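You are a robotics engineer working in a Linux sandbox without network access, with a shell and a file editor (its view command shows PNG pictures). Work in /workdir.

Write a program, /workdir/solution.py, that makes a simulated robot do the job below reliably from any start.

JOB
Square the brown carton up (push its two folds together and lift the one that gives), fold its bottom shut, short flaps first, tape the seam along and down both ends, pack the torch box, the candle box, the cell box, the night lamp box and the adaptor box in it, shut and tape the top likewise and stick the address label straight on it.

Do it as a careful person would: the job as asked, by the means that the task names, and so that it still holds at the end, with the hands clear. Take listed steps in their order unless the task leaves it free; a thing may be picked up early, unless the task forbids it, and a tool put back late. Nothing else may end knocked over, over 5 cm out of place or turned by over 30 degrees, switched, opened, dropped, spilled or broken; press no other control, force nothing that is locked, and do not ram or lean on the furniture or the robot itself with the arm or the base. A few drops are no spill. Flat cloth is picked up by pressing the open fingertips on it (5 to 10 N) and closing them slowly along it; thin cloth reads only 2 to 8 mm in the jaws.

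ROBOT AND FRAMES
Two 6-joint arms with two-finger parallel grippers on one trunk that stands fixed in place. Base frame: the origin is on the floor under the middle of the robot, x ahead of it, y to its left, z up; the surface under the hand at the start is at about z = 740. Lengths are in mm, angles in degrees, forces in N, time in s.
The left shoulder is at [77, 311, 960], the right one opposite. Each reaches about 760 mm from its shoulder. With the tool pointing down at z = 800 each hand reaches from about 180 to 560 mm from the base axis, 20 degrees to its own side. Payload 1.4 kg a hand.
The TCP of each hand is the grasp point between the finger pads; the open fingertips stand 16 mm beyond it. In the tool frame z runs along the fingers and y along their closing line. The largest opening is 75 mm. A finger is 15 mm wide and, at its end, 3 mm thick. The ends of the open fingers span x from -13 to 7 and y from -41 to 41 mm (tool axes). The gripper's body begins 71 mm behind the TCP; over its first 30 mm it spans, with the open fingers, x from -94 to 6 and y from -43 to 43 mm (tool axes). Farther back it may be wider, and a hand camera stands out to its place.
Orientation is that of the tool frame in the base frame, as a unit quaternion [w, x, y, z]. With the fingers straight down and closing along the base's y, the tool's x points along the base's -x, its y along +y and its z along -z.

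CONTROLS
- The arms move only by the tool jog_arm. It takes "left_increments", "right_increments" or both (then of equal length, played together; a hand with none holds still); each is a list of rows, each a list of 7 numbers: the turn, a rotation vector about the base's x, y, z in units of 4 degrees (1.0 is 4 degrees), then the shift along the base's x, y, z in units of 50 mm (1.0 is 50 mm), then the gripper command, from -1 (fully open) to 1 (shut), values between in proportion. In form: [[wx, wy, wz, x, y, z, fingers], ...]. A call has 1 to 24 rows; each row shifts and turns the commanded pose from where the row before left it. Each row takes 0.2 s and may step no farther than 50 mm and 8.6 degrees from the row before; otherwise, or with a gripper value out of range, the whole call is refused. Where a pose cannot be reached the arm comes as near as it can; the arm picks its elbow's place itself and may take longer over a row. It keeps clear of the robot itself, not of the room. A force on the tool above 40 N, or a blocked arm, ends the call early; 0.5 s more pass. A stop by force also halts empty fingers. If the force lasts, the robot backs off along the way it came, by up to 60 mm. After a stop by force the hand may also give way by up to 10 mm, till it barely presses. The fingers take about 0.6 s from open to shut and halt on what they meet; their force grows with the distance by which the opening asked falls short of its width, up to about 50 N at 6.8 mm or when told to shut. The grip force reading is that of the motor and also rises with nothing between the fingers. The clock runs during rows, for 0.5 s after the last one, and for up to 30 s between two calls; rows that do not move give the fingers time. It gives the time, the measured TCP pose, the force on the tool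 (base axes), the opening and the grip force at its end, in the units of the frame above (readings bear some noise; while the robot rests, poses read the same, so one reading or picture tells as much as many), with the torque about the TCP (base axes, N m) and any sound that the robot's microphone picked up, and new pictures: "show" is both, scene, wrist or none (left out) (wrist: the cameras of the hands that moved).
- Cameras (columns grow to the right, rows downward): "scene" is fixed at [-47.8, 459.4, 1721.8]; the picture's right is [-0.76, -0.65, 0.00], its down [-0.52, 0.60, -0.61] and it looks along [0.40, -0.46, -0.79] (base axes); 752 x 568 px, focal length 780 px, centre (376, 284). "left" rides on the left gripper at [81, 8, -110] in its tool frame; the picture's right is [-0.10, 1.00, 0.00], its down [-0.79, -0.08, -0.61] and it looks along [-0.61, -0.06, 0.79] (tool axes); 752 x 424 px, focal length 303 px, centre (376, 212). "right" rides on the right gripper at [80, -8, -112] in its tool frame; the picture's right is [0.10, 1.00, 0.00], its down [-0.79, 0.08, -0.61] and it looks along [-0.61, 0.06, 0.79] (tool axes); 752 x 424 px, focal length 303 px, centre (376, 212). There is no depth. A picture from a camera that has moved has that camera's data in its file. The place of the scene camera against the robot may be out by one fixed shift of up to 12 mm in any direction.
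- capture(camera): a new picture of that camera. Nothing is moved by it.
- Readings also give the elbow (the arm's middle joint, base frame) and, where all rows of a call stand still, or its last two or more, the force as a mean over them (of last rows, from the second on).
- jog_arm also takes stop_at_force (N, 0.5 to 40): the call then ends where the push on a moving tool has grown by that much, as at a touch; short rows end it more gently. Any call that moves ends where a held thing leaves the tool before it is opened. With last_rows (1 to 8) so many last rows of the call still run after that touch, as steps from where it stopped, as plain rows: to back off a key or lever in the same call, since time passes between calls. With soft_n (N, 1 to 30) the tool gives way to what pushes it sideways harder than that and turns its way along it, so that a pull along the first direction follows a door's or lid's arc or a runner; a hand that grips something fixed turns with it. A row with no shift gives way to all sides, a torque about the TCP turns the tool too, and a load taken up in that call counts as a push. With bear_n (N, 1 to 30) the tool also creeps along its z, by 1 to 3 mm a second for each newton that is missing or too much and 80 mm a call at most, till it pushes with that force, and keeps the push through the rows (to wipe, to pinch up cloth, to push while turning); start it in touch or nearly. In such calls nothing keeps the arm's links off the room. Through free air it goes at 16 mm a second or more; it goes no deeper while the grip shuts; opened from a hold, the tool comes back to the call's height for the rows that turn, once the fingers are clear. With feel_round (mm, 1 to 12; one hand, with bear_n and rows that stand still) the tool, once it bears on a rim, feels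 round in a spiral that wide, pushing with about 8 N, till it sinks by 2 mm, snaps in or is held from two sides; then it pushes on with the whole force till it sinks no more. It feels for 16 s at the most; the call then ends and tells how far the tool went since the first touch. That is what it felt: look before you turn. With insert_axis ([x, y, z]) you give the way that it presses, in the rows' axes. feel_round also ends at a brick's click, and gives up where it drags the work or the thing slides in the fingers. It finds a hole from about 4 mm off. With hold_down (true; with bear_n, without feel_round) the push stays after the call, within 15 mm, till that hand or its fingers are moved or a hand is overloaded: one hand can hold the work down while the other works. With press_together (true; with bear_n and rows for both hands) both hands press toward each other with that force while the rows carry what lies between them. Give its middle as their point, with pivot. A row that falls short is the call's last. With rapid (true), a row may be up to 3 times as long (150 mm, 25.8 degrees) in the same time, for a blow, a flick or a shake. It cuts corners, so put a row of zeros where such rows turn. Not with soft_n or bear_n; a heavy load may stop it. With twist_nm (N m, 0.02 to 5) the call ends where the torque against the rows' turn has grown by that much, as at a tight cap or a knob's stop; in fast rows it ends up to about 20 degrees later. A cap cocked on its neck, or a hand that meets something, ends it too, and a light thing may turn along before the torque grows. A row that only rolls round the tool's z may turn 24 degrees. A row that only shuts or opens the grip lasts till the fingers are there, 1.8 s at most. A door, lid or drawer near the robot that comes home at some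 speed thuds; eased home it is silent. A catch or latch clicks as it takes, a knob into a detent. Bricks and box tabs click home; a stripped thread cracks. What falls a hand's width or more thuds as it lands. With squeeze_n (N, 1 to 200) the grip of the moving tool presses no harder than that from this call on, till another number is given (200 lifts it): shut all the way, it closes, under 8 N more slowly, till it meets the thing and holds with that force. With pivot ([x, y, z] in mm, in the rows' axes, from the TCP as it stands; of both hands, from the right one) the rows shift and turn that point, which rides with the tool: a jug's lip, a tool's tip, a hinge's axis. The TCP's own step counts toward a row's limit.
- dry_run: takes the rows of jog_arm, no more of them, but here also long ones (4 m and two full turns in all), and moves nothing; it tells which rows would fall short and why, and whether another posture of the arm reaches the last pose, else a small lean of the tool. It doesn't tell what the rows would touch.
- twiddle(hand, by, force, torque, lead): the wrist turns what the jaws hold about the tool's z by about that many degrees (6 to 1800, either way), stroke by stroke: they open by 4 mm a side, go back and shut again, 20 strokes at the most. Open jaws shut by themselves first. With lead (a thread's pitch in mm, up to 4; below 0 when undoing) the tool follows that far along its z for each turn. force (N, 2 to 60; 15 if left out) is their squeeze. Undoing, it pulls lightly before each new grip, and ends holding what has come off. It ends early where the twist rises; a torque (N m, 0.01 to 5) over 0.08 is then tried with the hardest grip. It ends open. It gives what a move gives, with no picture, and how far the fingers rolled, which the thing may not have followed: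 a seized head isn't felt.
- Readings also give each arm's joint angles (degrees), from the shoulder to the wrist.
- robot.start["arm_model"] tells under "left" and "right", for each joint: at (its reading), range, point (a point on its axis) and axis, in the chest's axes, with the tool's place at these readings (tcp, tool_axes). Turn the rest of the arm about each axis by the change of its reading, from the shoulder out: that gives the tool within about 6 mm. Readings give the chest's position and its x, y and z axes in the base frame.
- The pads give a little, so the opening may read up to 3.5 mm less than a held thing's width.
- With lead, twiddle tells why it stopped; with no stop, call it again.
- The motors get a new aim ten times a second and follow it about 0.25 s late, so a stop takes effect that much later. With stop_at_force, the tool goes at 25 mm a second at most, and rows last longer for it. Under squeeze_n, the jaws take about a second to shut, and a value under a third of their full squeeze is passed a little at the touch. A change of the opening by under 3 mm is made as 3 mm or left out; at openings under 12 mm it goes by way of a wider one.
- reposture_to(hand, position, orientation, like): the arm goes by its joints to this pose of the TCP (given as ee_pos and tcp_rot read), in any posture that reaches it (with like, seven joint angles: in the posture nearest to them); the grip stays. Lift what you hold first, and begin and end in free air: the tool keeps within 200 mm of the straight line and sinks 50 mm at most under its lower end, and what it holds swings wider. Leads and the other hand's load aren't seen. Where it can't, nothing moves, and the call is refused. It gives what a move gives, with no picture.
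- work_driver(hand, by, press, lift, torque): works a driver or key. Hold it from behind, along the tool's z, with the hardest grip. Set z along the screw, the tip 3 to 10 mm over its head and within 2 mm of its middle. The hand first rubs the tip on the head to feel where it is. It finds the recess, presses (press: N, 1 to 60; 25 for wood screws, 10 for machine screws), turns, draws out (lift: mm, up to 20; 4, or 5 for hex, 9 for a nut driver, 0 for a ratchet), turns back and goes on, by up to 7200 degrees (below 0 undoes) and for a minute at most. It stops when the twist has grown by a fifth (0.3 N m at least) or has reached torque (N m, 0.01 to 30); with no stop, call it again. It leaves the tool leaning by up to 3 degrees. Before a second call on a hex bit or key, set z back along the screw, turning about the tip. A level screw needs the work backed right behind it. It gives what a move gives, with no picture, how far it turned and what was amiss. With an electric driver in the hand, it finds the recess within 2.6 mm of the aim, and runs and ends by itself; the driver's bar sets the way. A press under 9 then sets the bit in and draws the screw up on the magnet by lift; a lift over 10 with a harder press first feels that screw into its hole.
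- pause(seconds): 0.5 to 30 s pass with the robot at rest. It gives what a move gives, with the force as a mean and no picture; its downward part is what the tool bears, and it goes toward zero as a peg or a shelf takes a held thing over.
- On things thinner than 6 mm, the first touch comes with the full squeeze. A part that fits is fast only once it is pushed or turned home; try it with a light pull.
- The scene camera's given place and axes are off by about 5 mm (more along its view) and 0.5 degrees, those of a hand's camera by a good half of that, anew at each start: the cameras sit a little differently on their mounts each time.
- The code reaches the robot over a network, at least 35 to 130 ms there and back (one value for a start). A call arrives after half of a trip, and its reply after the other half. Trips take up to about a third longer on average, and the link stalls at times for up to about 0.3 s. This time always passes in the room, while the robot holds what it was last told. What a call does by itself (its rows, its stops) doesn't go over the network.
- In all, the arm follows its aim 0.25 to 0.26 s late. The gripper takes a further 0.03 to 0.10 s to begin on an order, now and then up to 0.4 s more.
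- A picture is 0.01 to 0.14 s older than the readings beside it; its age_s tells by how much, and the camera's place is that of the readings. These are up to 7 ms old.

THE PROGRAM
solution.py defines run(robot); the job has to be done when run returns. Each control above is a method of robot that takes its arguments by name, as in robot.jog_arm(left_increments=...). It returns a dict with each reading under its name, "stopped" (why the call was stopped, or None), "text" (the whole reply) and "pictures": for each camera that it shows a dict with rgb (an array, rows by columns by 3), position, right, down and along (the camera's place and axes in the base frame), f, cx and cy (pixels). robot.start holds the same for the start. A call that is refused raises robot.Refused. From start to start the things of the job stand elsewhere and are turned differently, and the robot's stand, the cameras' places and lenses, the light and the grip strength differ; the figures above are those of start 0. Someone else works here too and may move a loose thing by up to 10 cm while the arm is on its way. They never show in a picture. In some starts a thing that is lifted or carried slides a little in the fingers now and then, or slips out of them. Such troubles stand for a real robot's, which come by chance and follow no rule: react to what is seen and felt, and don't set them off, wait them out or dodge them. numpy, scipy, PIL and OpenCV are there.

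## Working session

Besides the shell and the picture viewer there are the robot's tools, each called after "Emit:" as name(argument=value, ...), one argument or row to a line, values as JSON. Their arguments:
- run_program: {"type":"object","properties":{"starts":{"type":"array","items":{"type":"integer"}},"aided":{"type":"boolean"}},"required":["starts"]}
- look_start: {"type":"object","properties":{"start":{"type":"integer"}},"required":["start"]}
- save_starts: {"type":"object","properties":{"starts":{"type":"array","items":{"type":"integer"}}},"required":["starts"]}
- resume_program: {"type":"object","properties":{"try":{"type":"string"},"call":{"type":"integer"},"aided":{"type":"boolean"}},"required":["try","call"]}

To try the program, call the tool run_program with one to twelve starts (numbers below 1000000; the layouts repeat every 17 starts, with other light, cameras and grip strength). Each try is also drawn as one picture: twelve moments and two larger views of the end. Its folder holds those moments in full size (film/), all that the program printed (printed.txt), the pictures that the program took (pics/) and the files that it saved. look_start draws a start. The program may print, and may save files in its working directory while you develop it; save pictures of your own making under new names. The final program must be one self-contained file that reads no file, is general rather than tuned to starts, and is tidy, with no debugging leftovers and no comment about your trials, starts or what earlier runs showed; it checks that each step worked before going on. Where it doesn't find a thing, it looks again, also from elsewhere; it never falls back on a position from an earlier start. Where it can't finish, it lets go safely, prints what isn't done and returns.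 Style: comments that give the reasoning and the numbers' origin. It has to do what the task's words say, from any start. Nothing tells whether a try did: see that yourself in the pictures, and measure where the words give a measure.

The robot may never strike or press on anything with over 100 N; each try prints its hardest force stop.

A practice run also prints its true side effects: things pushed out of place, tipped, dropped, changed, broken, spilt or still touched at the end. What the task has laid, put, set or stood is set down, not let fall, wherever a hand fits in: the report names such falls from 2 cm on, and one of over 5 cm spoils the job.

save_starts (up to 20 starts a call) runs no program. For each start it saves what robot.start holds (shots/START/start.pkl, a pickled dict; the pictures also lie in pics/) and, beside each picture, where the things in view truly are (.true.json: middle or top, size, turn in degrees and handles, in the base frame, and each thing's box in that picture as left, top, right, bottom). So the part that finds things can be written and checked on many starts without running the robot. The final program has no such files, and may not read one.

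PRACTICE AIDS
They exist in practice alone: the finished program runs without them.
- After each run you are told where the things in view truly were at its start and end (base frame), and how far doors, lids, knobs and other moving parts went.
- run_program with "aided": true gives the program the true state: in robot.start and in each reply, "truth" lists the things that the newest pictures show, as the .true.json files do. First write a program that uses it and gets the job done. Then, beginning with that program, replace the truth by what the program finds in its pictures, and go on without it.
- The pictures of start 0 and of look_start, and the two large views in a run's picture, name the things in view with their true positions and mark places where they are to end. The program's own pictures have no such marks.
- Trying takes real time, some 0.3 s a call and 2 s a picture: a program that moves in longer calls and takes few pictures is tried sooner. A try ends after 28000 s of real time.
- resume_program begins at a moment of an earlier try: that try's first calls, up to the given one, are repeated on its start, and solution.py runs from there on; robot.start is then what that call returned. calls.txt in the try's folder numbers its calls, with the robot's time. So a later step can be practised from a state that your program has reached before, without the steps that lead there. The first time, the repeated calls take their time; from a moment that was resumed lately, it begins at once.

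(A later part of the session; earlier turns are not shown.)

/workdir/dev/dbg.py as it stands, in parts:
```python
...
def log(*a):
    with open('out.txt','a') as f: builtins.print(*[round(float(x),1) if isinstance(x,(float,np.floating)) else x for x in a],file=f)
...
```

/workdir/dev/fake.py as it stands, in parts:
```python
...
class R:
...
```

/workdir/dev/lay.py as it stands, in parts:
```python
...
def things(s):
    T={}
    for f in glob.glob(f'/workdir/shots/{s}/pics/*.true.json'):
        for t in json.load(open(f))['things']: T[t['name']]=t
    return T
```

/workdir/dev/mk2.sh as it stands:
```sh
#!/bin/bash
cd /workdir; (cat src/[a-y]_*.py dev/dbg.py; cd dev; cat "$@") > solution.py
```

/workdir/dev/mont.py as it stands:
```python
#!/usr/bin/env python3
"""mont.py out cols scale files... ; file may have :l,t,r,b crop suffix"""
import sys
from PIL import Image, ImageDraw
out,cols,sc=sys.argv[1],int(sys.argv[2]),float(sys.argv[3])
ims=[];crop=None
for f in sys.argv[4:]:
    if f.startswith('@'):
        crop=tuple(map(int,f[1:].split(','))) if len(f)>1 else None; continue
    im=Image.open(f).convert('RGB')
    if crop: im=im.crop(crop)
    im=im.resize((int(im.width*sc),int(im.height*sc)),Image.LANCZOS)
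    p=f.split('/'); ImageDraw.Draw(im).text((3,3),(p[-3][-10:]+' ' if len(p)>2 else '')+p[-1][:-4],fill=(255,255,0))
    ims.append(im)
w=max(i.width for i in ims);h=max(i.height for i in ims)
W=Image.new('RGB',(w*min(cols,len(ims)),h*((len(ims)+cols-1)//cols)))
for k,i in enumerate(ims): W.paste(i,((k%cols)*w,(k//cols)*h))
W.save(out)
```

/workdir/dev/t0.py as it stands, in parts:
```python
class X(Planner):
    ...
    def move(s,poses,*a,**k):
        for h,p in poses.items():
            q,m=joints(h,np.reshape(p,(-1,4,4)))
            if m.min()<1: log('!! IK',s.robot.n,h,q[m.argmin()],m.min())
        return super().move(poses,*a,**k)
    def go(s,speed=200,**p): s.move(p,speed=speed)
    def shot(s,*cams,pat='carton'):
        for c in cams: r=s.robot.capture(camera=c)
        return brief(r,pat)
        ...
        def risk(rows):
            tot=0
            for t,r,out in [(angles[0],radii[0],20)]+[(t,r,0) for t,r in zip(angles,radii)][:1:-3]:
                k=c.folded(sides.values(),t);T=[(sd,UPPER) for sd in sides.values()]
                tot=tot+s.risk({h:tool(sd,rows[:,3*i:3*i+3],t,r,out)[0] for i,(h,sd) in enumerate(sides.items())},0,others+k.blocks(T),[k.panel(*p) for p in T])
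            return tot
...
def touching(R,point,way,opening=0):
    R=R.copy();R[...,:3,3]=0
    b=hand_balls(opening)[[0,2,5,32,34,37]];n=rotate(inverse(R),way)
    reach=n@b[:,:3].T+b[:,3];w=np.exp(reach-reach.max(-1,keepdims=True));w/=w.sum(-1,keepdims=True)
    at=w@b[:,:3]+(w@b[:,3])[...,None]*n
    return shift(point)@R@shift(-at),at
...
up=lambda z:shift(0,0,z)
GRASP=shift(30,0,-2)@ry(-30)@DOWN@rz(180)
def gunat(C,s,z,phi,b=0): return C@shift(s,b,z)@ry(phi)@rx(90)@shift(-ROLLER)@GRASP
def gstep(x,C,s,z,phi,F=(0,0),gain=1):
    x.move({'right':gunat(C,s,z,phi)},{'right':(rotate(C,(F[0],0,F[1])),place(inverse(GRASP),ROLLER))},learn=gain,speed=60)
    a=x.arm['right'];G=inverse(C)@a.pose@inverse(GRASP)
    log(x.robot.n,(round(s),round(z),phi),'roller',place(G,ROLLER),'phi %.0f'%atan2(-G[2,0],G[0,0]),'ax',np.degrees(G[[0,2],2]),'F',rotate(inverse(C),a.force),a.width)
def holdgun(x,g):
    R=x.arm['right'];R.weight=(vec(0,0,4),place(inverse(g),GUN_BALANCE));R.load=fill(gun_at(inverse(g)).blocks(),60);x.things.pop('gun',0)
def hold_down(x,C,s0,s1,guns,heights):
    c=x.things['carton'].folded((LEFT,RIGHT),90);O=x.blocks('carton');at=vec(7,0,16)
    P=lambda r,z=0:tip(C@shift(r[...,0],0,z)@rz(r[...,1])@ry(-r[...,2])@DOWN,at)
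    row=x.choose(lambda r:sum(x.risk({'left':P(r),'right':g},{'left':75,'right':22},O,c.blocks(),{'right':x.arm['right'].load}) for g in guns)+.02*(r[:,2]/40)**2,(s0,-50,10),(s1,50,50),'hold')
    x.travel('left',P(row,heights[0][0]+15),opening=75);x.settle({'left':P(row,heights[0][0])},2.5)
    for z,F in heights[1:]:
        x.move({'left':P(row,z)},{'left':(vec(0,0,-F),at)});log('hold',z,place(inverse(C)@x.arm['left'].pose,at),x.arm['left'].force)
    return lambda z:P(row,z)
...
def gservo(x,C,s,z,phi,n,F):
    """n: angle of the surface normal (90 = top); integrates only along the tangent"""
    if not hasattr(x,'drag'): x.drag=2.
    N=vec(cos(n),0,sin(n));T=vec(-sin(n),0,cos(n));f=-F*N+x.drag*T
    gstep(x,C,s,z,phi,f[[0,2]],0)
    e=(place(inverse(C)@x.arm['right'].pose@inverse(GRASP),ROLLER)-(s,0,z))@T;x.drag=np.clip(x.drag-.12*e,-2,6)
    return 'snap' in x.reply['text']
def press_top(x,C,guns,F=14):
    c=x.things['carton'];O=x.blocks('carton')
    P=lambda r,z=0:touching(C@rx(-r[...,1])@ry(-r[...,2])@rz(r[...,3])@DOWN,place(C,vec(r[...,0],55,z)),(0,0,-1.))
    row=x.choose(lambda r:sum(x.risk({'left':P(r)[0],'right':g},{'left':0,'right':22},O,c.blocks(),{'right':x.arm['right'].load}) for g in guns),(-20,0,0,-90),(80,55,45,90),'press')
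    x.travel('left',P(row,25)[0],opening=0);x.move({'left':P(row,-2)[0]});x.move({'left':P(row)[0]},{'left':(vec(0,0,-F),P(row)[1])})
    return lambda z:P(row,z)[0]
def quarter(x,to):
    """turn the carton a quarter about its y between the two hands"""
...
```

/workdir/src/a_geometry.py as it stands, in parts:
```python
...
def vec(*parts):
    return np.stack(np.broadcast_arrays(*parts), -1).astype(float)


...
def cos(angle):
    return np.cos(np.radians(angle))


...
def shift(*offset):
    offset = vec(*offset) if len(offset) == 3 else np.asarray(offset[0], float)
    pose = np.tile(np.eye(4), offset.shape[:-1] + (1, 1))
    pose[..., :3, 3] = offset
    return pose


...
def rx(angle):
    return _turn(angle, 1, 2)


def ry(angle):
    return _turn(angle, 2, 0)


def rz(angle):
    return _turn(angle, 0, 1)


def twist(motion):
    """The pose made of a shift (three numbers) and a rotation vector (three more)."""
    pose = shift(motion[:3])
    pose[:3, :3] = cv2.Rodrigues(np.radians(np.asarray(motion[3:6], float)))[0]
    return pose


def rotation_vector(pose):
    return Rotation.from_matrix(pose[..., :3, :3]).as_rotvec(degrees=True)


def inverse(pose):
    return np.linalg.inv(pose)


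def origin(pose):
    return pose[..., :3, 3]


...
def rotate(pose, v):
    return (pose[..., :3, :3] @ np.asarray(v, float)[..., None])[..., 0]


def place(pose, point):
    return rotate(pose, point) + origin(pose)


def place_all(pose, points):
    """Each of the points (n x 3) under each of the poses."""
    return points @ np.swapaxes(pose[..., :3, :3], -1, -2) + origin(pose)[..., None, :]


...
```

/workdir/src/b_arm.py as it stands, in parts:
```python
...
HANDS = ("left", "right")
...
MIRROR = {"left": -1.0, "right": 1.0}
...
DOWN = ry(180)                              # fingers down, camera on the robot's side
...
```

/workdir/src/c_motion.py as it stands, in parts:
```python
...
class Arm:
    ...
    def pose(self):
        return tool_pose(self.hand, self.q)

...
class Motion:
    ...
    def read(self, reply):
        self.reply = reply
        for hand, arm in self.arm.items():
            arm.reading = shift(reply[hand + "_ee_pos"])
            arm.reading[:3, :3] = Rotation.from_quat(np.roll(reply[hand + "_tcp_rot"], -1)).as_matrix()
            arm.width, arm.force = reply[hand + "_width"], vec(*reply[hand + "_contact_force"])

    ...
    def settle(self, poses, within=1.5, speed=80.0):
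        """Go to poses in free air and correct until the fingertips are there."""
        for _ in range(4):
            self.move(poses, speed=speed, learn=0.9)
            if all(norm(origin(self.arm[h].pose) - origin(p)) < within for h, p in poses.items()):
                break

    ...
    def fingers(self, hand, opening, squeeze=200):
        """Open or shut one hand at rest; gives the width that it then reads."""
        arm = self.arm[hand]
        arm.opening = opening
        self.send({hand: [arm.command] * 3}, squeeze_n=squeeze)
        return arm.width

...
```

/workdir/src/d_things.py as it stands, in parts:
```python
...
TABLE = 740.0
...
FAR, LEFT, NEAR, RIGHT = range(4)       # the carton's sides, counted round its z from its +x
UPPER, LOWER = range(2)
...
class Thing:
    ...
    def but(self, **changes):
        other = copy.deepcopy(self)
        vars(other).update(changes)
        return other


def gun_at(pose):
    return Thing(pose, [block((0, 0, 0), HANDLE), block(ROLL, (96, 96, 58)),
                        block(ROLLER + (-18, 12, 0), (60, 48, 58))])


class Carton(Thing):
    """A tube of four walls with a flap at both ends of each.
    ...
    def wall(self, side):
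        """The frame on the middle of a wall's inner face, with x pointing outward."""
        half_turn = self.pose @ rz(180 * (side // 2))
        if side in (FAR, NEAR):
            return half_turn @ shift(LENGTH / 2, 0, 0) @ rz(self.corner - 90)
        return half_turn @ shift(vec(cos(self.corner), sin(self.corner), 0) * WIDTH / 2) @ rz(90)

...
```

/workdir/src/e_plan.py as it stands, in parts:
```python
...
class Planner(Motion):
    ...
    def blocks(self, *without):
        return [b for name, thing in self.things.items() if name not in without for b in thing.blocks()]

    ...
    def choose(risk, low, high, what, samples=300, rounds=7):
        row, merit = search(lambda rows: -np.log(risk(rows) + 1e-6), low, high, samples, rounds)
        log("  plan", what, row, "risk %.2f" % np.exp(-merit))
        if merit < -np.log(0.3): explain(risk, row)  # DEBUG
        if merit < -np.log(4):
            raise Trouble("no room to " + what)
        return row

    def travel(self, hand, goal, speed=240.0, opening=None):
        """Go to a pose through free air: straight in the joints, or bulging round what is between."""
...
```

```bash
cd /workdir && cat dev/t0.py dev/e20.py dev/e23.py dev/fake.py
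```

```text
class X(Planner):
    def __init__(s,robot):
        super().__init__(Spy(robot))
        for h in HANDS:
            s.arm[h].offset=OFF5[h];s.anchor(h)
            if robot.start[h+'_finger_force']>3 and s.arm[h].width<70: s.arm[h].opening=0
        for n,p in zip(BOXES,((402,399,-8),(284,288,93),(648,256,-21),(490,240,-4),(606,55,-100))):
            s.things[n]=Thing(shift(p[0],p[1],TABLE+BOXES[n][2]/2)@rz(p[2]),[block((0,0,0),BOXES[n])])
        s.things['feeder']=Thing(shift(630,-210,815),[block((35,0,-38),(120,96,74)),block((0,0,0),(114,76,1))])
        s.things['gun']=gun_at(shift(346,-372,769)@rz(2))
    def move(s,poses,*a,**k):
        for h,p in poses.items():
            q,m=joints(h,np.reshape(p,(-1,4,4)))
            if m.min()<1: log('!! IK',s.robot.n,h,q[m.argmin()],m.min())
        return super().move(poses,*a,**k)
    def go(s,speed=200,**p): s.move(p,speed=speed)
    def shot(s,*cams,pat='carton'):
        for c in cams: r=s.robot.capture(camera=c)
        return brief(r,pat)
    def see(s):
        T=s.shot('scene');c=s.things['carton']
        if 'brown carton' in T:
            t=T['brown carton'];c.pose=shift(t['centre'])@rz(t['yaw']+180)@shift(0,-76.75,0)
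    def fold(s,sides,angles,radii,hold,v=True):
        c=s.things['carton'];others=s.blocks('carton')
        def tool(side,row,t,r,out=0):
            f=c.flap(side,angle=t);R=c.wall(side)@ry(row[...,0])@rx(row[...,1])@rz(row[...,2])@DOWN
            return touching(R,place(f,(CARD+out,0,r)),-f[:3,0])
        def risk(rows):
            tot=0
            for t,r,out in [(angles[0],radii[0],20)]+[(t,r,0) for t,r in zip(angles,radii)][:1:-3]:
                k=c.folded(sides.values(),t);T=[(sd,UPPER) for sd in sides.values()]
                tot=tot+s.risk({h:tool(sd,rows[:,3*i:3*i+3],t,r,out)[0] for i,(h,sd) in enumerate(sides.items())},0,others+k.blocks(T),[k.panel(*p) for p in T])
            return tot
        row=s.choose(risk,[15,-40,-180]*2,[50,40,180]*2,'fold',1200,12);rows={h:row[3*i:3*i+3] for i,h in enumerate(sides)}
        at=lambda t,r,out=0:{h:tool(sd,rows[h],t,r,out)[0] for h,sd in sides.items()}
        for h,p in at(angles[0],radii[0],25).items(): s.travel(h,p,opening=0)
        s.settle(at(angles[0],radii[0],3),2.5)
        F={h:4. for h in sides}
        for t,r in zip(angles,radii):
            P={}
            for h,sd in sides.items():
                f=c.flap(sd,angle=t);P[h]=(rotate(f,(-F[h],0,-np.interp(t,(20,50),(2,0)))),tool(sd,rows[h],t,r)[1])
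            s.move(at(t,r),P,speed=60);o=[]
            for h,sd in sides.items():
                e=place(inverse(c.flap(sd,angle=t))@s.arm[h].pose,P[h][1])-(CARD,0,r);F[h]=np.clip(F[h]+.3*e[0],2,10);o+=[h[0],e,F[h]]
            if v: log(t,*o)
        s.move(at(t,r),{h:(rotate(c.flap(sd,angle=t),(-F[h],0,0)),P[h][1]) for h,sd in sides.items()});s.shot('scene');s.wait(hold)
        s.move({h:[at(a,r)[h] for a in (t-20,t*.6)]+[shift(0,0,50)@at(t*.5,r)[h]] for h in sides},speed=100)
        c.flaps[UPPER,list(sides.values())]=.6*t
def touching(R,point,way,opening=0):
    R=R.copy();R[...,:3,3]=0
    b=hand_balls(opening)[[0,2,5,32,34,37]];n=rotate(inverse(R),way)
    reach=n@b[:,:3].T+b[:,3];w=np.exp(reach-reach.max(-1,keepdims=True));w/=w.sum(-1,keepdims=True)
    at=w@b[:,:3]+(w@b[:,3])[...,None]*n
    return shift(point)@R@shift(-at),at
def tip(P,at=(0,0,16)): return P@shift(-vec(*at))
up=lambda z:shift(0,0,z)
GRASP=shift(30,0,-2)@ry(-30)@DOWN@rz(180)
def gunat(C,s,z,phi,b=0): return C@shift(s,b,z)@ry(phi)@rx(90)@shift(-ROLLER)@GRASP
def gstep(x,C,s,z,phi,F=(0,0),gain=1):
    x.move({'right':gunat(C,s,z,phi)},{'right':(rotate(C,(F[0],0,F[1])),place(inverse(GRASP),ROLLER))},learn=gain,speed=60)
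    a=x.arm['right'];G=inverse(C)@a.pose@inverse(GRASP)
    log(x.robot.n,(round(s),round(z),phi),'roller',place(G,ROLLER),'phi %.0f'%atan2(-G[2,0],G[0,0]),'ax',np.degrees(G[[0,2],2]),'F',rotate(inverse(C),a.force),a.width)
def holdgun(x,g):
    R=x.arm['right'];R.weight=(vec(0,0,4),place(inverse(g),GUN_BALANCE));R.load=fill(gun_at(inverse(g)).blocks(),60);x.things.pop('gun',0)
def hold_down(x,C,s0,s1,guns,heights):
    c=x.things['carton'].folded((LEFT,RIGHT),90);O=x.blocks('carton');at=vec(7,0,16)
    P=lambda r,z=0:tip(C@shift(r[...,0],0,z)@rz(r[...,1])@ry(-r[...,2])@DOWN,at)
    row=x.choose(lambda r:sum(x.risk({'left':P(r),'right':g},{'left':75,'right':22},O,c.blocks(),{'right':x.arm['right'].load}) for g in guns)+.02*(r[:,2]/40)**2,(s0,-50,10),(s1,50,50),'hold')
    x.travel('left',P(row,heights[0][0]+15),opening=75);x.settle({'left':P(row,heights[0][0])},2.5)
    for z,F in heights[1:]:
        x.move({'left':P(row,z)},{'left':(vec(0,0,-F),at)});log('hold',z,place(inverse(C)@x.arm['left'].pose,at),x.arm['left'].force)
    return lambda z:P(row,z)
def view(h,target,dist,az,el):
    R=rz(az)@ry(el-71.7)@DOWN;d=rotate(rz(az)@ry(el),(1,0,0))
    return shift(target-d*dist)@R@shift(-81,0,110)
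def peek(x,target,az0,az1,pat='carton|tape',dist=270,h='left'):
    B=x.blocks();V=lambda r:view(h,target,dist,r[...,0],r[...,1])
    x.travel(h,V(x.choose(lambda r:x.risk({h:V(r)},75,B)+.01*(r[:,1]/40)**2,(az0,20),(az1,70),'peek')),opening=75);x.shot(h,pat=pat)
def gservo(x,C,s,z,phi,n,F):
    """n: angle of the surface normal (90 = top); integrates only along the tangent"""
    if not hasattr(x,'drag'): x.drag=2.
    N=vec(cos(n),0,sin(n));T=vec(-sin(n),0,cos(n));f=-F*N+x.drag*T
    gstep(x,C,s,z,phi,f[[0,2]],0)
    e=(place(inverse(C)@x.arm['right'].pose@inverse(GRASP),ROLLER)-(s,0,z))@T;x.drag=np.clip(x.drag-.12*e,-2,6)
    return 'snap' in x.reply['text']
def press_top(x,C,guns,F=14):
    c=x.things['carton'];O=x.blocks('carton')
    P=lambda r,z=0:touching(C@rx(-r[...,1])@ry(-r[...,2])@rz(r[...,3])@DOWN,place(C,vec(r[...,0],55,z)),(0,0,-1.))
    row=x.choose(lambda r:sum(x.risk({'left':P(r)[0],'right':g},{'left':0,'right':22},O,c.blocks(),{'right':x.arm['right'].load}) for g in guns),(-20,0,0,-90),(80,55,45,90),'press')
    x.travel('left',P(row,25)[0],opening=0);x.move({'left':P(row,-2)[0]});x.move({'left':P(row)[0]},{'left':(vec(0,0,-F),P(row)[1])})
    return lambda z:P(row,z)[0]
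def quarter(x,to):
    """turn the carton a quarter about its y between the two hands"""
    c=x.things['carton'];O=x.blocks('carton');C0=c.pose
    def way(u,lift=None):
        C=shift(origin(C0)+(origin(to)-origin(C0))*u)@twist(np.r_[0,0,0,rotation_vector(to@inverse(C0))*u])@shift(-origin(C0))@C0
        low=min(place_all(p,h*vec(*np.meshgrid(*[(-1,1)]*3)).reshape(-1,3))[:,2].min() for p,h in c.but(pose=C).blocks())
        return up(TABLE-low+(20 if lift is None else lift))@C
    sides={'left':LEFT,'right':RIGHT};at=vec(0,0,16)
    def tool(h,r,C,out=0): return tip(c.but(pose=C).wall(sides[h])@shift(CARD+out,0,0)@rx(r[...,0])@ry(r[...,1])@DOWN,at)
    rows={}
    for h in HANDS:
        rows[h]=x.choose(lambda r:sum(x.risk({h:tool(h,r,C)},75,O,c.but(pose=C).blocks(),alone=True) for C in (C0,way(.5),way(1)))+1e-3*cos(r[:,1])**2,(-180,40),(180,140),'squeeze '+h)
    P=lambda C,out=0:{h:tool(h,rows[h],C,out) for h in HANDS}
    push=lambda C,F:{h:(rotate(c.but(pose=C).wall(sides[h]),(-F,0,0)),at) for h in HANDS}
    for h in HANDS: x.travel(h,P(C0,30)[h],opening=60)
    x.settle(P(C0,8),2.5);x.move(P(C0),push(C0,7),speed=40);x.shot('scene')
    Cs=[way(u) for u in np.linspace(0,1,7)]
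    x.move({h:[P(C)[h] for C in Cs] for h in HANDS},push(to,7),speed=100);x.shot('scene');log([place(inverse(Cs[-1])@x.arm[h].pose,at) for h in HANDS])
    C=way(1,-4);x.move(P(C),push(to,7),speed=40);x.move(P(C,30),speed=60);c.pose=way(1,0);x.shot('scene');log(origin(c.wall(LEFT)))
def run(robot):
    x = X(robot);L,R=x.arm['left'],x.arm['right']
    c=x.things['carton']=Carton(shift(445,22,866)@rz(-25)@shift(0,-76.75,0));c.flaps[UPPER,[0,2]]=90
    x.fold({'left':LEFT,'right':RIGHT},(4,12,25,40,55,70,82,89),(64,64,63,60,56,54,52,52),8);x.see()
    x.travel('left',shift(400,250,1020)@ry(-40)@DOWN,opening=75)
    H=x.things['gun'].pose;g=shift(45,0,-2)@DOWN
    x.travel('right',up(60)@H@g,opening=75);x.settle({'right':H@g});log(x.fingers('right',0));holdgun(x,g)
    B=x.blocks();P=lambda r:shift(r[...,0],r[...,1],GUN_LEVEL)@rz(r[...,2])
    H2=P(x.choose(lambda r:x.risk({'right':P(r)@g},75,B,load={'right':R.load})+x.risk({'right':P(r)@GRASP},75,B)+nearness(place(P(r),(150,0,0))[...,1]+470,10)+nearness(place(P(r),(200,0,0))[...,0]-290,10),(320,-480,-130),(450,-250,110),'park'))
    x.go(right=up(40)@H@g);x.travel('right',up(40)@H2@g);x.settle({'right':up(15)@H2@g});x.go(40,right=H2@g);R.weight=NO_PUSH;R.load=None;x.relax('right');x.go(40,right=H2@g);H2=R.pose@inverse(g);log(origin(H2),heading(H2));H2=shift(*origin(H2)[:2],GUN_LEVEL)@rz(heading(H2));x.fingers('right',75);x.go(right=up(70)@H2@g)
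    x.things['gun']=gun_at(H2);x.shot('right',pat='gun')
    x.travel('right',up(60)@H2@GRASP);x.settle({'right':H2@GRASP});log(x.fingers('right',0));x.shot('right','scene',pat='gun|carton')
def run(robot):
    x = X(robot);L,R=x.arm['left'],x.arm['right'];R.opening=0
    c=x.things['carton']=Carton(shift(444,22,866)@rz(-25)@shift(0,-76.75,0));c.flaps[UPPER]=90,51,90,51
    H2=shift(340,-450,769)@rz(60)
    C=c.pose@up(54.5);holdgun(x,GRASP);x.go(right=up(60)@R.pose)
    x.travel('right',gunat(C,165,-20,85),150)
    P=hold_down(x,C,-65,-40,[gunat(C,126,-50,85),gunat(C,50,12,70)],((58,0),(35,5),(18,10),(0,14)))
    gstep(x,C,150,-50,85);gstep(x,C,135,-50,85)
    gstep(x,C,125.5,-50,85,(-5,0),0);gstep(x,C,125.5,-30,85,(-5,0),0);gstep(x,C,125.5,-12,85,(-5,0),0);gstep(x,C,126,-12,85,(0,0),0)
    gstep(x,C,126,8,80,(0,0),0);gstep(x,C,104,16,75,(0,0),0)
    for s in (104,80,50): gservo(x,C,s,12,72,90,8)
    x.go(left=P(40));c.flaps[UPPER]=90
    P=press_top(x,C,[R.pose,gunat(C,-40,12,55),gunat(C,-126,-45,56)])
    for s,phi in ((10,62),(-30,55),(-65,55),(-90,55),(-102,55)): gservo(x,C,s,12,phi,90,7)
    gstep(x,C,-102,14,56,(0,0),0);gstep(x,C,-124,12,56,(0,0),0);gstep(x,C,-129,-12,56,(0,0),0)
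    for z in (-12,-30,-48): gstep(x,C,-125.5,z,56,(5,0),0)
    gstep(x,C,-145,-50,60,(0,0),0);gstep(x,C,-160,-35,66,(0,0),0);gstep(x,C,-170,-10,72,(0,0),0);gstep(x,C,-170,40,75,(0,0),0)
    x.go(left=P(40))
    x.travel('right',up(50)@H2@GRASP,150);x.settle({'right':up(15)@H2@GRASP});x.go(40,right=H2@GRASP);R.weight=NO_PUSH;R.load=None;x.relax('right');x.go(40,right=H2@GRASP);x.fingers('right',75);x.go(right=up(70)@H2@GRASP);x.things['gun']=gun_at(H2)
    peek(x,place(C,(-110,0,-20)),-40,30,h='right',dist=230);x.travel('right',shift(330,-400,1000)@ry(-30)@DOWN)
    peek(x,place(C,(40,-30,0)),-90,-20,dist=270);x.shot('scene')
    quarter(x,c.pose@ry(90));quarter(x,c.pose@ry(90))
"""offline stub: runs solution.py with a robot that just follows; usage fake.py RUN (start state = last log entry)"""
import sys,pickle,runpy,os,numpy as np
sys.path.insert(0,'/workdir/dev');from kin import *
L=[l for l in pickle.load(open(f'/workdir/runs/{sys.argv[1]}/log.pkl','rb')) if 'text' in l]
class R:
    class Refused(Exception): pass
    def __init__(s): s.start={k:v for k,v in L[-1].items() if k not in ('tag','cmd')};s.s=dict(s.start);s.s['text']='time';s.s['stopped']=None
    def jog_arm(s,**k):
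        for h in SIDES:
            for r in k.get(h+'_increments',[]):
                s.s[h+'_ee_pos']=np.array(s.s[h+'_ee_pos'])+np.array(r[3:6])*50;s.s[h+'_tcp_rot']=to_quat(from_rotvec(np.array(r[:3])*4)@from_quat(s.s[h+'_tcp_rot']))
        return dict(s.s)
    def reposture_to(s,hand,position,orientation,**k): s.s[hand+'_ee_pos']=position;s.s[hand+'_tcp_rot']=orientation;return dict(s.s)
    def pause(s,**k): return dict(s.s)
    def capture(s,**k): return dict(s.s)
os.chdir('/tmp');open('out.txt','w');runpy.run_path('/workdir/solution.py')['run'](R());print(''.join(l for l in open('out.txt') if '!!' in l)[:1500] or 'IK fine')
```

```bash
cd /workdir
sed -i 's/^GRASP=.*/GRASP=shift(45,0,-2)@DOWN@rz(180)/' dev/t0.py
python - <<'E'
s=open('/workdir/dev/t0.py').read()
s=s[:s.index('def quarter')]+'''def quarter(x,to,pt,N=3.5):
    """turn the carton a quarter about its y between the two hands"""
    c=x.things['carton'];O=x.blocks('carton');C0=c.pose
    def way(u,lift=12):
        C=shift(origin(C0)+(origin(to)-origin(C0))*u)@twist(np.r_[0,0,0,rotation_vector(to@inverse(C0))*u])@shift(-origin(C0))@C0
        low=min(place_all(p,h*vec(*np.meshgrid(*[(-1,1)]*3)).reshape(-1,3))[:,2].min() for p,h in c.but(pose=C).blocks())
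        return up(TABLE-low+lift)@C
    def tool(h,r,C,out=0):
        m=-MIRROR[h]
        return touching(C@rz(90*m)@rx(r[...,0])@ry(r[...,1])@rz(r[...,2])@DOWN,place(C,(pt[0],m*(78.5+out),pt[1])),rotate(C,(0,-m,0)))
    rows={}
    for h in HANDS:
        rows[h]=x.choose(lambda r:sum(x.risk({h:tool(h,r,C)[0]},0,O,c.but(pose=C).blocks(),alone=True) for C in (C0,way(.5),way(1)))+.3*cos(r[:,1])**2,(-180,35,-180),(180,90,180),'squeeze '+h)
    P=lambda C,out=0:{h:tool(h,rows[h],C,out)[0] for h in HANDS}
    push=lambda C,F,w=0:{h:(rotate(C,(0,MIRROR[h]*F,0))+(0,0,w),tool(h,rows[h],C)[1]) for h in HANDS}
    def err(C): log([place(inverse(C)@x.arm[h].pose,tool(h,rows[h],C)[1]) for h in HANDS]);x.shot('scene')
    for h in HANDS: x.travel(h,P(C0,30)[h],opening=0)
    x.settle(P(C0,6),2.5);x.move(P(C0),push(C0,N),speed=40);err(C0)
    Cs=[way(u) for u in np.linspace(0,1,9)]
    x.move({h:[P(C)[h] for C in Cs[1:5]] for h in HANDS},push(Cs[4],N,.35),speed=100);err(Cs[4])
    x.move({h:[P(C)[h] for C in Cs[5:]] for h in HANDS},push(to,N,.35),speed=100);err(Cs[-1])
    C=way(1,-4);x.move(P(C),push(to,N),speed=40);x.move(P(C,30),speed=60);c.pose=way(1,0);x.shot('scene');log(origin(c.wall(LEFT)))
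'''
open('/workdir/dev/t0.py','w').write(s)
E
cat > dev/e24.py <<'E'
def run(robot):
    x = X(robot);L,R=x.arm['left'],x.arm['right']
    c=x.things['carton']=Carton(shift(444,22,866)@rz(-25)@shift(0,-76.75,0));c.flaps[UPPER]=90,51,90,51
    H2=shift(340,-450,769)@rz(60);x.things['gun']=gun_at(H2)
    x.travel('right',up(60)@H2@GRASP,opening=75);x.settle({'right':H2@GRASP});log(x.fingers('right',0))
    C=c.pose@up(54.5);holdgun(x,GRASP);x.go(60,right=up(60)@R.pose)
    x.travel('right',gunat(C,165,-20,85),150);x.shot('right',pat='gun')
    P=hold_down(x,C,-75,-40,[gunat(C,126,-50,85),gunat(C,60,12,72)],((58,0),(35,5),(18,10),(0,14)))
    gstep(x,C,150,-50,85);gstep(x,C,135,-50,85)
    gstep(x,C,125.5,-50,85,(-5,0),0);x.shot('right',pat='gun');gstep(x,C,125.5,-30,85,(-5,0),0);gstep(x,C,125.5,-12,85,(-5,0),0);gstep(x,C,126,-12,85,(0,0),0)
    gstep(x,C,126,8,80,(0,0),0);gstep(x,C,104,16,75,(0,0),0)
    for s in (104,80,60): gservo(x,C,s,12,72,90,8)
    x.shot('right',pat='gun|carton')
    x.go(left=P(30));c.flaps[UPPER]=90
    P=press_top(x,C,[R.pose,gunat(C,-40,12,55),gunat(C,-126,-45,54)])
    for s,phi in ((20,62),(-25,55),(-60,55),(-88,55),(-102,55)): gservo(x,C,s,12,phi,90,7)
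    gstep(x,C,-102,14,54,(0,0),0);gstep(x,C,-124,12,54,(0,0),0);gstep(x,C,-129,-12,54,(0,0),0)
    for z in (-12,-30,-48): gstep(x,C,-125.5,z,54,(5,0),0)
    x.shot('right',pat='gun|carton')
    gstep(x,C,-145,-50,60,(0,0),0);gstep(x,C,-160,-35,66,(0,0),0);gstep(x,C,-170,-10,72,(0,0),0);gstep(x,C,-170,40,75,(0,0),0)
    x.go(left=P(40));x.shot('scene','left',pat='carton|tape')
E
dev/mk2.sh t0.py e24.py; time python dev/fake.py 026_start5; grep -E 'plan|why' /tmp/out.txt
```

```text
IK fine
  plan move the arm [  2.5  -6.4 -19.1  -7.1  -3.1  -4.8] risk 0.05
  plan hold [-75.  -19.6  26.3] risk 0.01
  plan press [ 80.   48.4  26.9 -37.1] risk 0.08
  plan move the arm [-11.7 -14.9 -10.   14.9  -6.4   5.7] risk 0.07
real	0m1.816s
user	0m1.705s
sys	0m0.201s
```

Emit:
resume_program(
  try="026_start5",
  call=121,
  aided=true,
)

```text
start 5: the program ran to its end; ended at 283 s after 50 calls; force stops 0; side effects: parcel gun is still touched; picture: runs/030_start5/film.png
truly, at the start (base frame, mm): brown carton middle [410.0, 35.0, 742.0], turned -90.0 degrees; torch box middle [402.0, 399.0, 759.0], turned -8.0 degrees; brown carton inside top [365.0, 35.0, 818.0], turned -90.0 degrees; candle box middle [284.0, 288.0, 755.0], turned 93.0 degrees; cell box middle [648.0, 256.0, 752.0], turned -21.0 degrees; night lamp box middle [490.0, 240.0, 760.0], turned -4.0 degrees; adaptor box middle [606.0, 55.0, 760.0], turned -100.0 degrees; address label middle [630.0, -210.0, 815.0], turned -90.0 degrees; brown carton back bottom flap middle [321.0, -115.0, 751.0], turned to 0.0 degrees (shut 90.0, open 0.0); brown carton front bottom flap middle [321.0, 35.0, 742.0], turned to 0.0 degrees (shut 90.0, open 0.0); brown carton left bottom flap middle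 [325.0, 70.0, 748.0], turned to 0.0 degrees (shut 90.0, open 0.0); brown carton back wall middle [410.0, -115.0, 751.0], turned to 178.0 degrees (shut 90.0, open 0.0); brown carton left wall middle [410.0, 70.0, 748.0], turned to 2.0 degrees (shut 90.0, open 0.0); brown carton back top flap middle [499.0, -115.0, 751.0], turned to 0.0 degrees (shut 90.0, open 0.0); brown carton front top flap middle [499.0, 35.0, 742.0], turned to 0.0 degrees (shut 90.0, open 0.0); brown carton left top flap middle [495.0, 70.0, 748.0], turned to 0.0 degrees (shut 90.0, open 0.0)
truly, at the end (base frame, mm): brown carton middle [445.0, 24.0, 866.0], turned 155.0 degrees; torch box middle [402.0, 399.0, 759.0], turned -8.0 degrees; brown carton inside top [413.0, -46.0, 911.0], turned 155.0 degrees; candle box middle [284.0, 288.0, 755.0], turned 93.0 degrees; cell box middle [648.0, 256.0, 752.0], turned -21.0 degrees; night lamp box middle [490.0, 240.0, 760.0], turned -4.0 degrees; adaptor box middle [606.0, 55.0, 760.0], turned -100.0 degrees; brown carton front bottom flap middle [429.0, -11.0, 917.0], turned to 90.1 degrees (shut 90.0, open 0.0); red tape gun middle [264.0, 11.0, 1101.0], turned -36.0 degrees; brown carton back bottom flap middle [392.0, -79.0, 917.0], turned to 90.4 degrees (shut 90.0, open 0.0); brown carton right bottom flap middle [343.0, -15.0, 910.0], turned to 94.6 degrees (shut 90.0, open 0.0); brown carton right wall middle [309.0, 2.0, 866.0], turned to 88.0 degrees (shut 90.0, open 0.0); brown carton front top flap middle [445.0, 23.0, 778.0], turned to 1.9 degrees (shut 90.0, open 0.0); brown carton right top flap middle [309.0, 2.0, 782.0], turned to 0.0 degrees (shut 90.0, open 0.0); label feeder middle [656.0, -210.0, 777.0], turned -90.0 degrees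; carton leaflet middle [804.0, 120.0, 873.0], turned -90.0 degrees
truly, parts that move: brown carton back bottom flap turns from 90 (shut) to 0 (open) degrees: 0 at the start, 0 to 90.5 on the way, 90.4 at the end; brown carton front bottom flap turns from 90 (shut) to 0 (open) degrees: 0 at the start, -0.6 to 90.3 on the way, 90.1 at the end; brown carton left bottom flap turns from 90 (shut) to 0 (open) degrees: 0 at the start, 0 to 91.4 on the way, 91.1 at the end; brown carton back wall turns from 90 (shut) to 0 (open) degrees: 178 at the start, 91.6 to 178 on the way, 92 at the end; brown carton left wall turns from 90 (shut) to 0 (open) degrees: 2 at the start, 2 to 88.4 on the way, 88 at the end; brown carton back top flap turns from 90 (shut) to 0 (open) degrees: 0 at the start, -0.7 to 1.4 on the way, -0.2 at the end; brown carton front top flap turns from 90 (shut) to 0 (open) degrees: 0 at the start, 0 to 1.9 on the way, 1.9 at the end; brown carton left top flap turns from 90 (shut) to 0 (open) degrees: 0 at the start, 0 to 0 on the way, -0 at the end
```

```bash
cd /workdir && cat runs/030_start5/out.txt | cut -c1-170; ls runs/030_start5/pics | grep png; python dev/mont.py /tmp/m.png 2 0.8 runs/030_start5/pics/*{right,left}.png
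```

```text
21.8
  plan move the arm [ -6.4  -7.1 -15.3  10.5  -3.8 -14.8] risk 0.05
   T red tape gun:[590, -135, 1042] yaw -6.0 tilt 92
  plan hold [-75.  -19.6  26.3] risk 0.01
hold 35 [-83.5   2.2  27.5] [-2.3  1.9  1.1]
hold 18 [-84.    2.6  11.1] [ 1.  -1.5  6.8]
hold 0 [-84.2   3.9  -4.4] [-2.6  2.8 14.3]
15 (150, -50, 85) roller [150.3  -0.6 -52.1] phi 85 ax [-0.3  0.4] F [ 1.2 -0.1 -3.3] 21.8
16 (135, -50, 85) roller [136.5   1.3 -51. ] phi 85 ax [-0.1 -0.1] F [ 2.4  1.5 -3.1] 21.8
17 (126, -50, 85) roller [120.3  -0.9 -51.5] phi 86 ax [0.6 0.2] F [ 6.7  0.6 -5.9] 21.8
   T red tape gun:[557, -118, 1010] yaw -10.0 tilt 91
  >> 19 heard: rip
19 (126, -30, 85) roller [119.5  -3.  -35.8] phi 86 ax [0.2 0.7] F [ 5.5 -0.2 -5.7] 21.8
20 (126, -12, 85) roller [119.4  -2.3 -19.1] phi 86 ax [0.2 0.7] F [ 4.1 -0.6 -6.3] 21.8
21 (126, -12, 85) roller [129.1  -0.3 -12.2] phi 84 ax [-0.4 -0.2] F [ 0.6  0.7 -4.7] 21.8
22 (126, 8, 80) roller [126.6   1.2   9.1] phi 80 ax [ 0.3 -0.4] F [ 3.4  0.9 -4.8] 21.8
23 (104, 16, 75) roller [105.3   0.1  16.9] phi 74 ax [ 0.3 -0.2] F [ 3.8  1.4 -4.6] 21.8
  >> 24 heard: rip
24 (104, 12, 72) roller [92.   0.1 11.9] phi 73 ax [1.4 0.1] F [3.2 1.3 5.5] 21.8
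  >> 25 heard: rip
25 (80, 12, 72) roller [84.8  0.3 12.1] phi 71 ax [-0.2 -0.4] F [3.6 0.7 3.3] 21.8
  >> 26 heard: rip
26 (60, 12, 72) roller [59.  -0.3 12.8] phi 71 ax [ 0.3 -0.1] F [3.2 0.3 4.1] 21.8
   T brown carton:[445, 22, 866] yaw 155.0 tilt 90 bbf=90.5 fbf=90.1 lbf=91.4 rbf=94.6 rw=88.0 red tape gun:[468, -77, 1081] yaw -19.0 tilt 92
  plan press [15.5 48.4 22.9 -0. ] risk 0.08
  plan move the arm [ -1.8 -15.1  -0.2  11.4   2.3 -15.7] risk 0.05
  >> 32 heard: rip
32 (20, 12, 62) roller [16.4  0.4 13.1] phi 62 ax [ 0.8 -0.2] F [1.9 0.8 4.6] 21.8
  >> 33 heard: rip, rip
33 (-25, 12, 55) roller [-24.9  -1.   13.2] phi 54 ax [ 0.3 -0.2] F [2.  1.5 2.8] 21.8
34 (-60, 12, 55) roller [-58.7  -0.2  13.7] phi 55 ax [ 0.1 -0.3] F [2.  1.5 4.7] 21.8
  >> 35 heard: rip
35 (-88, 12, 55) roller [-88.3   0.6  14.5] phi 54 ax [ 0.3 -0.5] F [1.8 1.6 4.6] 21.8
  >> 36 heard: rip
36 (-102, 12, 55) roller [-101.     2.1   14.9] phi 54 ax [ 0.1 -0.6] F [ 1.8 -1.8  2.2] 21.8
37 (-102, 14, 54) roller [-99.9   2.4  17.7] phi 54 ax [-0.3 -0.9] F [ 0.8 -0.2 -1.9] 21.8
38 (-124, 12, 54) roller [-124.8    1.1   16.6] phi 54 ax [-0.  -0.8] F [ 0.7  1.2 -1.6] 21.8
  >> 39 heard: rip
39 (-129, -12, 54) roller [-134.4    9.6    2.2] phi 54 ax [ 1.3 -2.6] F [-1.  -2.2  1.5] 21.8
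40 (-126, -12, 54) roller [-128.5    9.7    3.3] phi 54 ax [ 0.6 -3. ] F [-7.9 -0.9  0.5] 21.8
41 (-126, -30, 54) roller [-127.    19.8    4. ] phi 53 ax [ 0.3 -6.1] F [-6.8 -1.   2.3] 21.8
42 (-126, -48, 54) roller [-126.7   32.     4.3] phi 53 ax [ 0.3 -9.5] F [-7.8 -1.3  3.8] 21.8
   T brown carton:[446, 23, 866] yaw 155.0 tilt 90 bbf=90.4 fbf=90.1 ftf=1.9 lbf=91.3 lw=88.0 rbf=94.6 red tape gun:[258, 24, 1060] yaw -16.0 tilt 97
44 (-145, -50, 60) roller [-134.1   32.1    3.9] phi 56 ax [ 0.7 -9.5] F [-0.  -0.4  0.2] 21.8
45 (-160, -35, 66) roller [-159.9   -0.5  -33.5] phi 66 ax [ 0.5 -0.4] F [-1.   0.7 -7.1] 21.8
46 (-170, -10, 72) roller [-171.6    0.4   -7.4] phi 72 ax [ 0.1 -0.9] F [-0.4  1.1 -6.7] 21.8
47 (-170, 40, 75) roller [-169.9   -0.3   42.1] phi 75 ax [ 0.1 -0.6] F [-0.6  0.4 -6.7] 21.8
   T brown carton:[445, 24, 866] yaw 155.0 tilt 90 bbf=90.4 fbf=90.1 ftf=1.9 rbf=94.6 rw=88.0 red tape gun:[264, 11, 1101] yaw -36.0 tilt 87
168_right.png
178_right.png
188_right.png
205_right.png
212_scene.png
213_left.png
```

View /workdir/runs/030_start5/film.png

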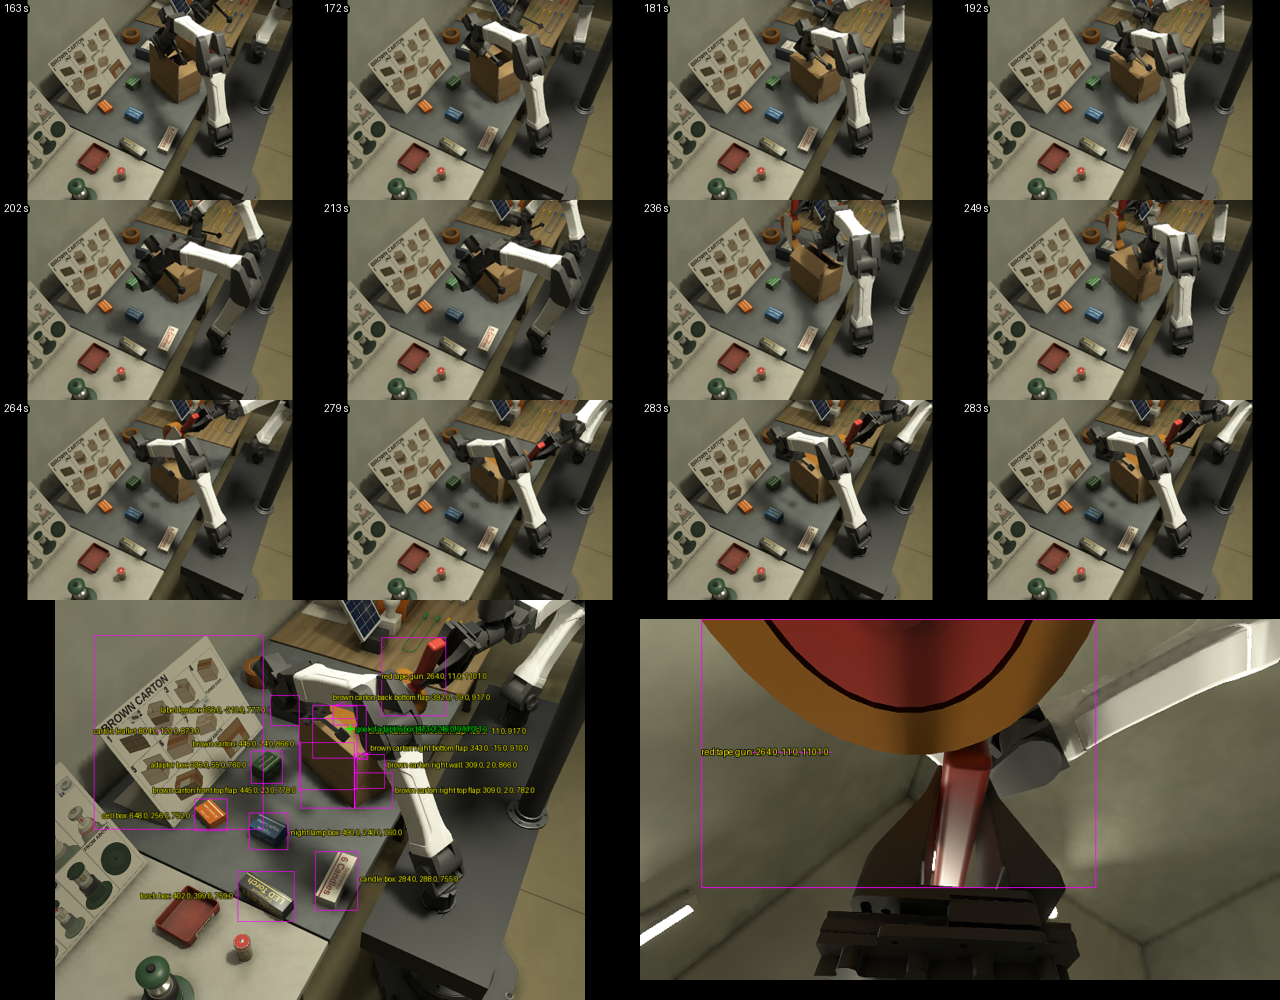

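```bash
cd /workdir && grep -E 'roller|snap' runs/028_start5/out.txt | cut -c1-120 | tail -22; ls runs/02[678]_start5/pics/*.png | tr '\n' ' '; ls runs/00[2-4]*/pics/*.png | tr '\n' ' '; ls runs/01[12]*/pics/*.png | tr '\n' ' '
```

```text
3 (15, 12, 72) roller [ 2.   3.7 13. ] phi 74 ax [ 1.  -0.6] F [-1.1 -2.4  1.8] 21.8
4 (0, 12, 72) roller [ 1.6  3.5 13.9] phi 72 ax [ 0.1 -0.5] F [2.1 2.1 4.6] 21.8
5 (-15, 12, 72) roller [-12.9   1.6  13.9] phi 71 ax [ 0.  -0.3] F [1.7 1.3 4.7] 21.8
6 (-15, 12, 80) roller [-13.4   3.6  14.1] phi 80 ax [ 0.4 -0.7] F [-2.3 -2.8  0.2] 21.8
7 (-15, 12, 85) roller [-16.7   5.   14.1] phi 85 ax [ 0.4 -0.7] F [-1.5 -1.9 -0.5] 21.8
8 (-15, 12, 90) roller [-16.8   5.1  14.2] phi 90 ax [ 0.4 -0.8] F [-2.9 -2.3  0.2] 21.8
9 (-15, 12, 95) roller [-15.9   4.6  14.1] phi 95 ax [ 0.3 -0.8] F [-1.6 -1.1  0. ] 21.8
10 (-15, 12, 100) roller [-14.6   4.1  13.9] phi 99 ax [ 0.1 -0.8] F [-2.1 -0.4  0.5] 21.8
11 (-15, 12, 105) roller [-17.7   2.8  13.9] phi 105 ax [ 0.3 -0.7] F [-3.7 -1.8 -1.2] 21.8
12 (-15, 12, 110) roller [-16.3   1.9  13.3] phi 110 ax [ 0.4 -0.5] F [-4.4 -0.5 -0.8] 21.8
13 (-15, 12, 115) roller [-15.    1.6  13.4] phi 115 ax [ 0.3 -0.6] F [-6.2 -2.5 -1.3] 21.8
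16 (-15, 12, 60) roller [-20.7   7.4  16. ] phi 60 ax [ 0.7 -1.3] F [ 0.5  2.9 -0.2] 21.8
17 (-30, 12, 55) roller [-30.6   1.8  15.8] phi 55 ax [ 0.2 -0.6] F [0.9 2.1 0.1] 21.8
18 (-45, 12, 55) roller [-41.9   3.   15.4] phi 55 ax [ 0.3 -0.6] F [ 0.8 -0.4 -0.9] 21.8
  >> 20 heard: snap, rip
20 (-60, 12, 50) roller [-58.6   1.4  14.7] phi 50 ax [ 0.2 -0.2] F [-0.1  0.2  1.8] 21.8
21 (-75, 12, 50) roller [-75.3   2.4  14.6] phi 50 ax [ 0.3 -0.3] F [ 1.5 -2.2 -1.4] 21.8
runs/026_start5/pics/137_scene.png runs/026_start5/pics/141_scene.png runs/026_start5/pics/157_right.png runs/026_start5/pics/163_right.png runs/026_start5/pics/164_scene.png runs/027_start5/pics/177_scene.png runs/027_start5/pics/182_scene.png runs/027_start5/pics/185_scene.png runs/027_start5/pics/191_scene.png runs/027_start5/pics/195_left.png runs/027_start5/pics/196_scene.png runs/028_start5/pics/210_left.png runs/028_start5/pics/211_scene.png runs/028_start5/pics/215_left.png runs/028_start5/pics/218_left.png runs/002_start6/pics/000_left.png runs/002_start6/pics/000_right.png runs/002_start6/pics/000_scene.png runs/002_start6/pics/001_right.png runs/002_start6/pics/005_right.png runs/002_start6/pics/007_right.png runs/002_start6/pics/009_right.png runs/002_start6/pics/011_right.png runs/002_start6/pics/011_scene.png runs/002_start6/pics/012_right.png runs/002_start6/pics/013_right.png runs/002_start6/pics/014_right.png runs/002_start6/pics/014_scene.png runs/002_start6/pics/015_left.png runs/003_start6/pics/000_left.png runs/003_start6/pics/000_right.png runs/003_start6/pics/000_scene.png runs/003_start6/pics/001_right.png runs/003_start6/pics/002_right.png runs/003_start6/pics/003_right.png runs/003_start6/pics/003_scene.png runs/003_start6/pics/004_right.png runs/003_start6/pics/004_scene.png runs/003_start6/pics/005_right.png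 runs/003_start6/pics/005_scene.png runs/003_start6/pics/006_left.png runs/003_start6/pics/006_scene.png runs/003_start6/pics/007_left.png runs/003_start6/pics/007_scene.png runs/003_start6/pics/008_left.png runs/003_start6/pics/008_scene.png runs/003_start6/pics/009_left.png runs/003_start6/pics/009_scene.png runs/003_start6/pics/010_left.png runs/003_start6/pics/010_scene.png runs/004_start6/pics/000_left.png runs/004_start6/pics/000_right.png runs/004_start6/pics/000_scene.png runs/004_start6/pics/001_left.png runs/004_start6/pics/001_right.png runs/004_start6/pics/001_scene.png runs/004_start6/pics/002_left.png runs/004_start6/pics/002_right.png runs/004_start6/pics/002_scene.png runs/004_start6/pics/003_scene.png runs/004_start6/pics/004_scene.png runs/004_start6/pics/005_scene.png runs/004_start6/pics/006_scene.png runs/004_start6/pics/007_scene.png runs/004_start6/pics/008_scene.png runs/004_start6/pics/009_left.png runs/004_start6/pics/009_right.png runs/004_start6/pics/009_scene.png runs/004_start6/pics/010_scene.png runs/004_start6/pics/011_scene.png runs/004_start6/pics/012_scene.png runs/004_start6/pics/013_left.png runs/004_start6/pics/013_right.png runs/004_start6/pics/013_scene.png runs/004_start6/pics/014_scene.png runs/004_start6/pics/015_scene.png runs/004_start6/pics/018_scene.png runs/011_start5/pics/000_left.png runs/011_start5/pics/000_right.png runs/011_start5/pics/000_scene.png runs/011_start5/pics/009_scene.png runs/011_start5/pics/010_left.png runs/011_start5/pics/010_right.png runs/011_start5/pics/010_scene.png runs/011_start5/pics/011_left.png runs/011_start5/pics/011_right.png runs/011_start5/pics/011_scene.png runs/011_start5/pics/012_left.png runs/011_start5/pics/012_right.png runs/011_start5/pics/012_scene.png runs/011_start5/pics/013_left.png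 runs/011_start5/pics/013_right.png runs/011_start5/pics/013_scene.png runs/011_start5/pics/014_left.png runs/011_start5/pics/014_right.png runs/011_start5/pics/014_scene.png runs/011_start5/pics/015_left.png runs/011_start5/pics/015_right.png runs/011_start5/pics/015_scene.png runs/011_start5/pics/016_left.png runs/011_start5/pics/016_right.png runs/011_start5/pics/016_scene.png runs/011_start5/pics/017_left.png runs/011_start5/pics/017_right.png runs/011_start5/pics/017_scene.png runs/011_start5/pics/018_left.png runs/011_start5/pics/018_right.png runs/011_start5/pics/018_scene.png runs/011_start5/pics/019_left.png runs/011_start5/pics/019_right.png runs/011_start5/pics/019_scene.png runs/012_start5/pics/000_left.png runs/012_start5/pics/000_right.png runs/012_start5/pics/000_scene.png runs/012_start5/pics/009_scene.png runs/012_start5/pics/010_left.png runs/012_start5/pics/010_right.png runs/012_start5/pics/011_left.png runs/012_start5/pics/011_right.png runs/012_start5/pics/013_left.png runs/012_start5/pics/013_right.png runs/012_start5/pics/014_left.png runs/012_start5/pics/014_right.png runs/012_start5/pics/016_left.png runs/012_start5/pics/016_right.png runs/012_start5/pics/017_left.png runs/012_start5/pics/017_right.png runs/012_start5/pics/019_left.png runs/012_start5/pics/019_right.png runs/012_start5/pics/020_left.png runs/012_start5/pics/020_right.png 
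```

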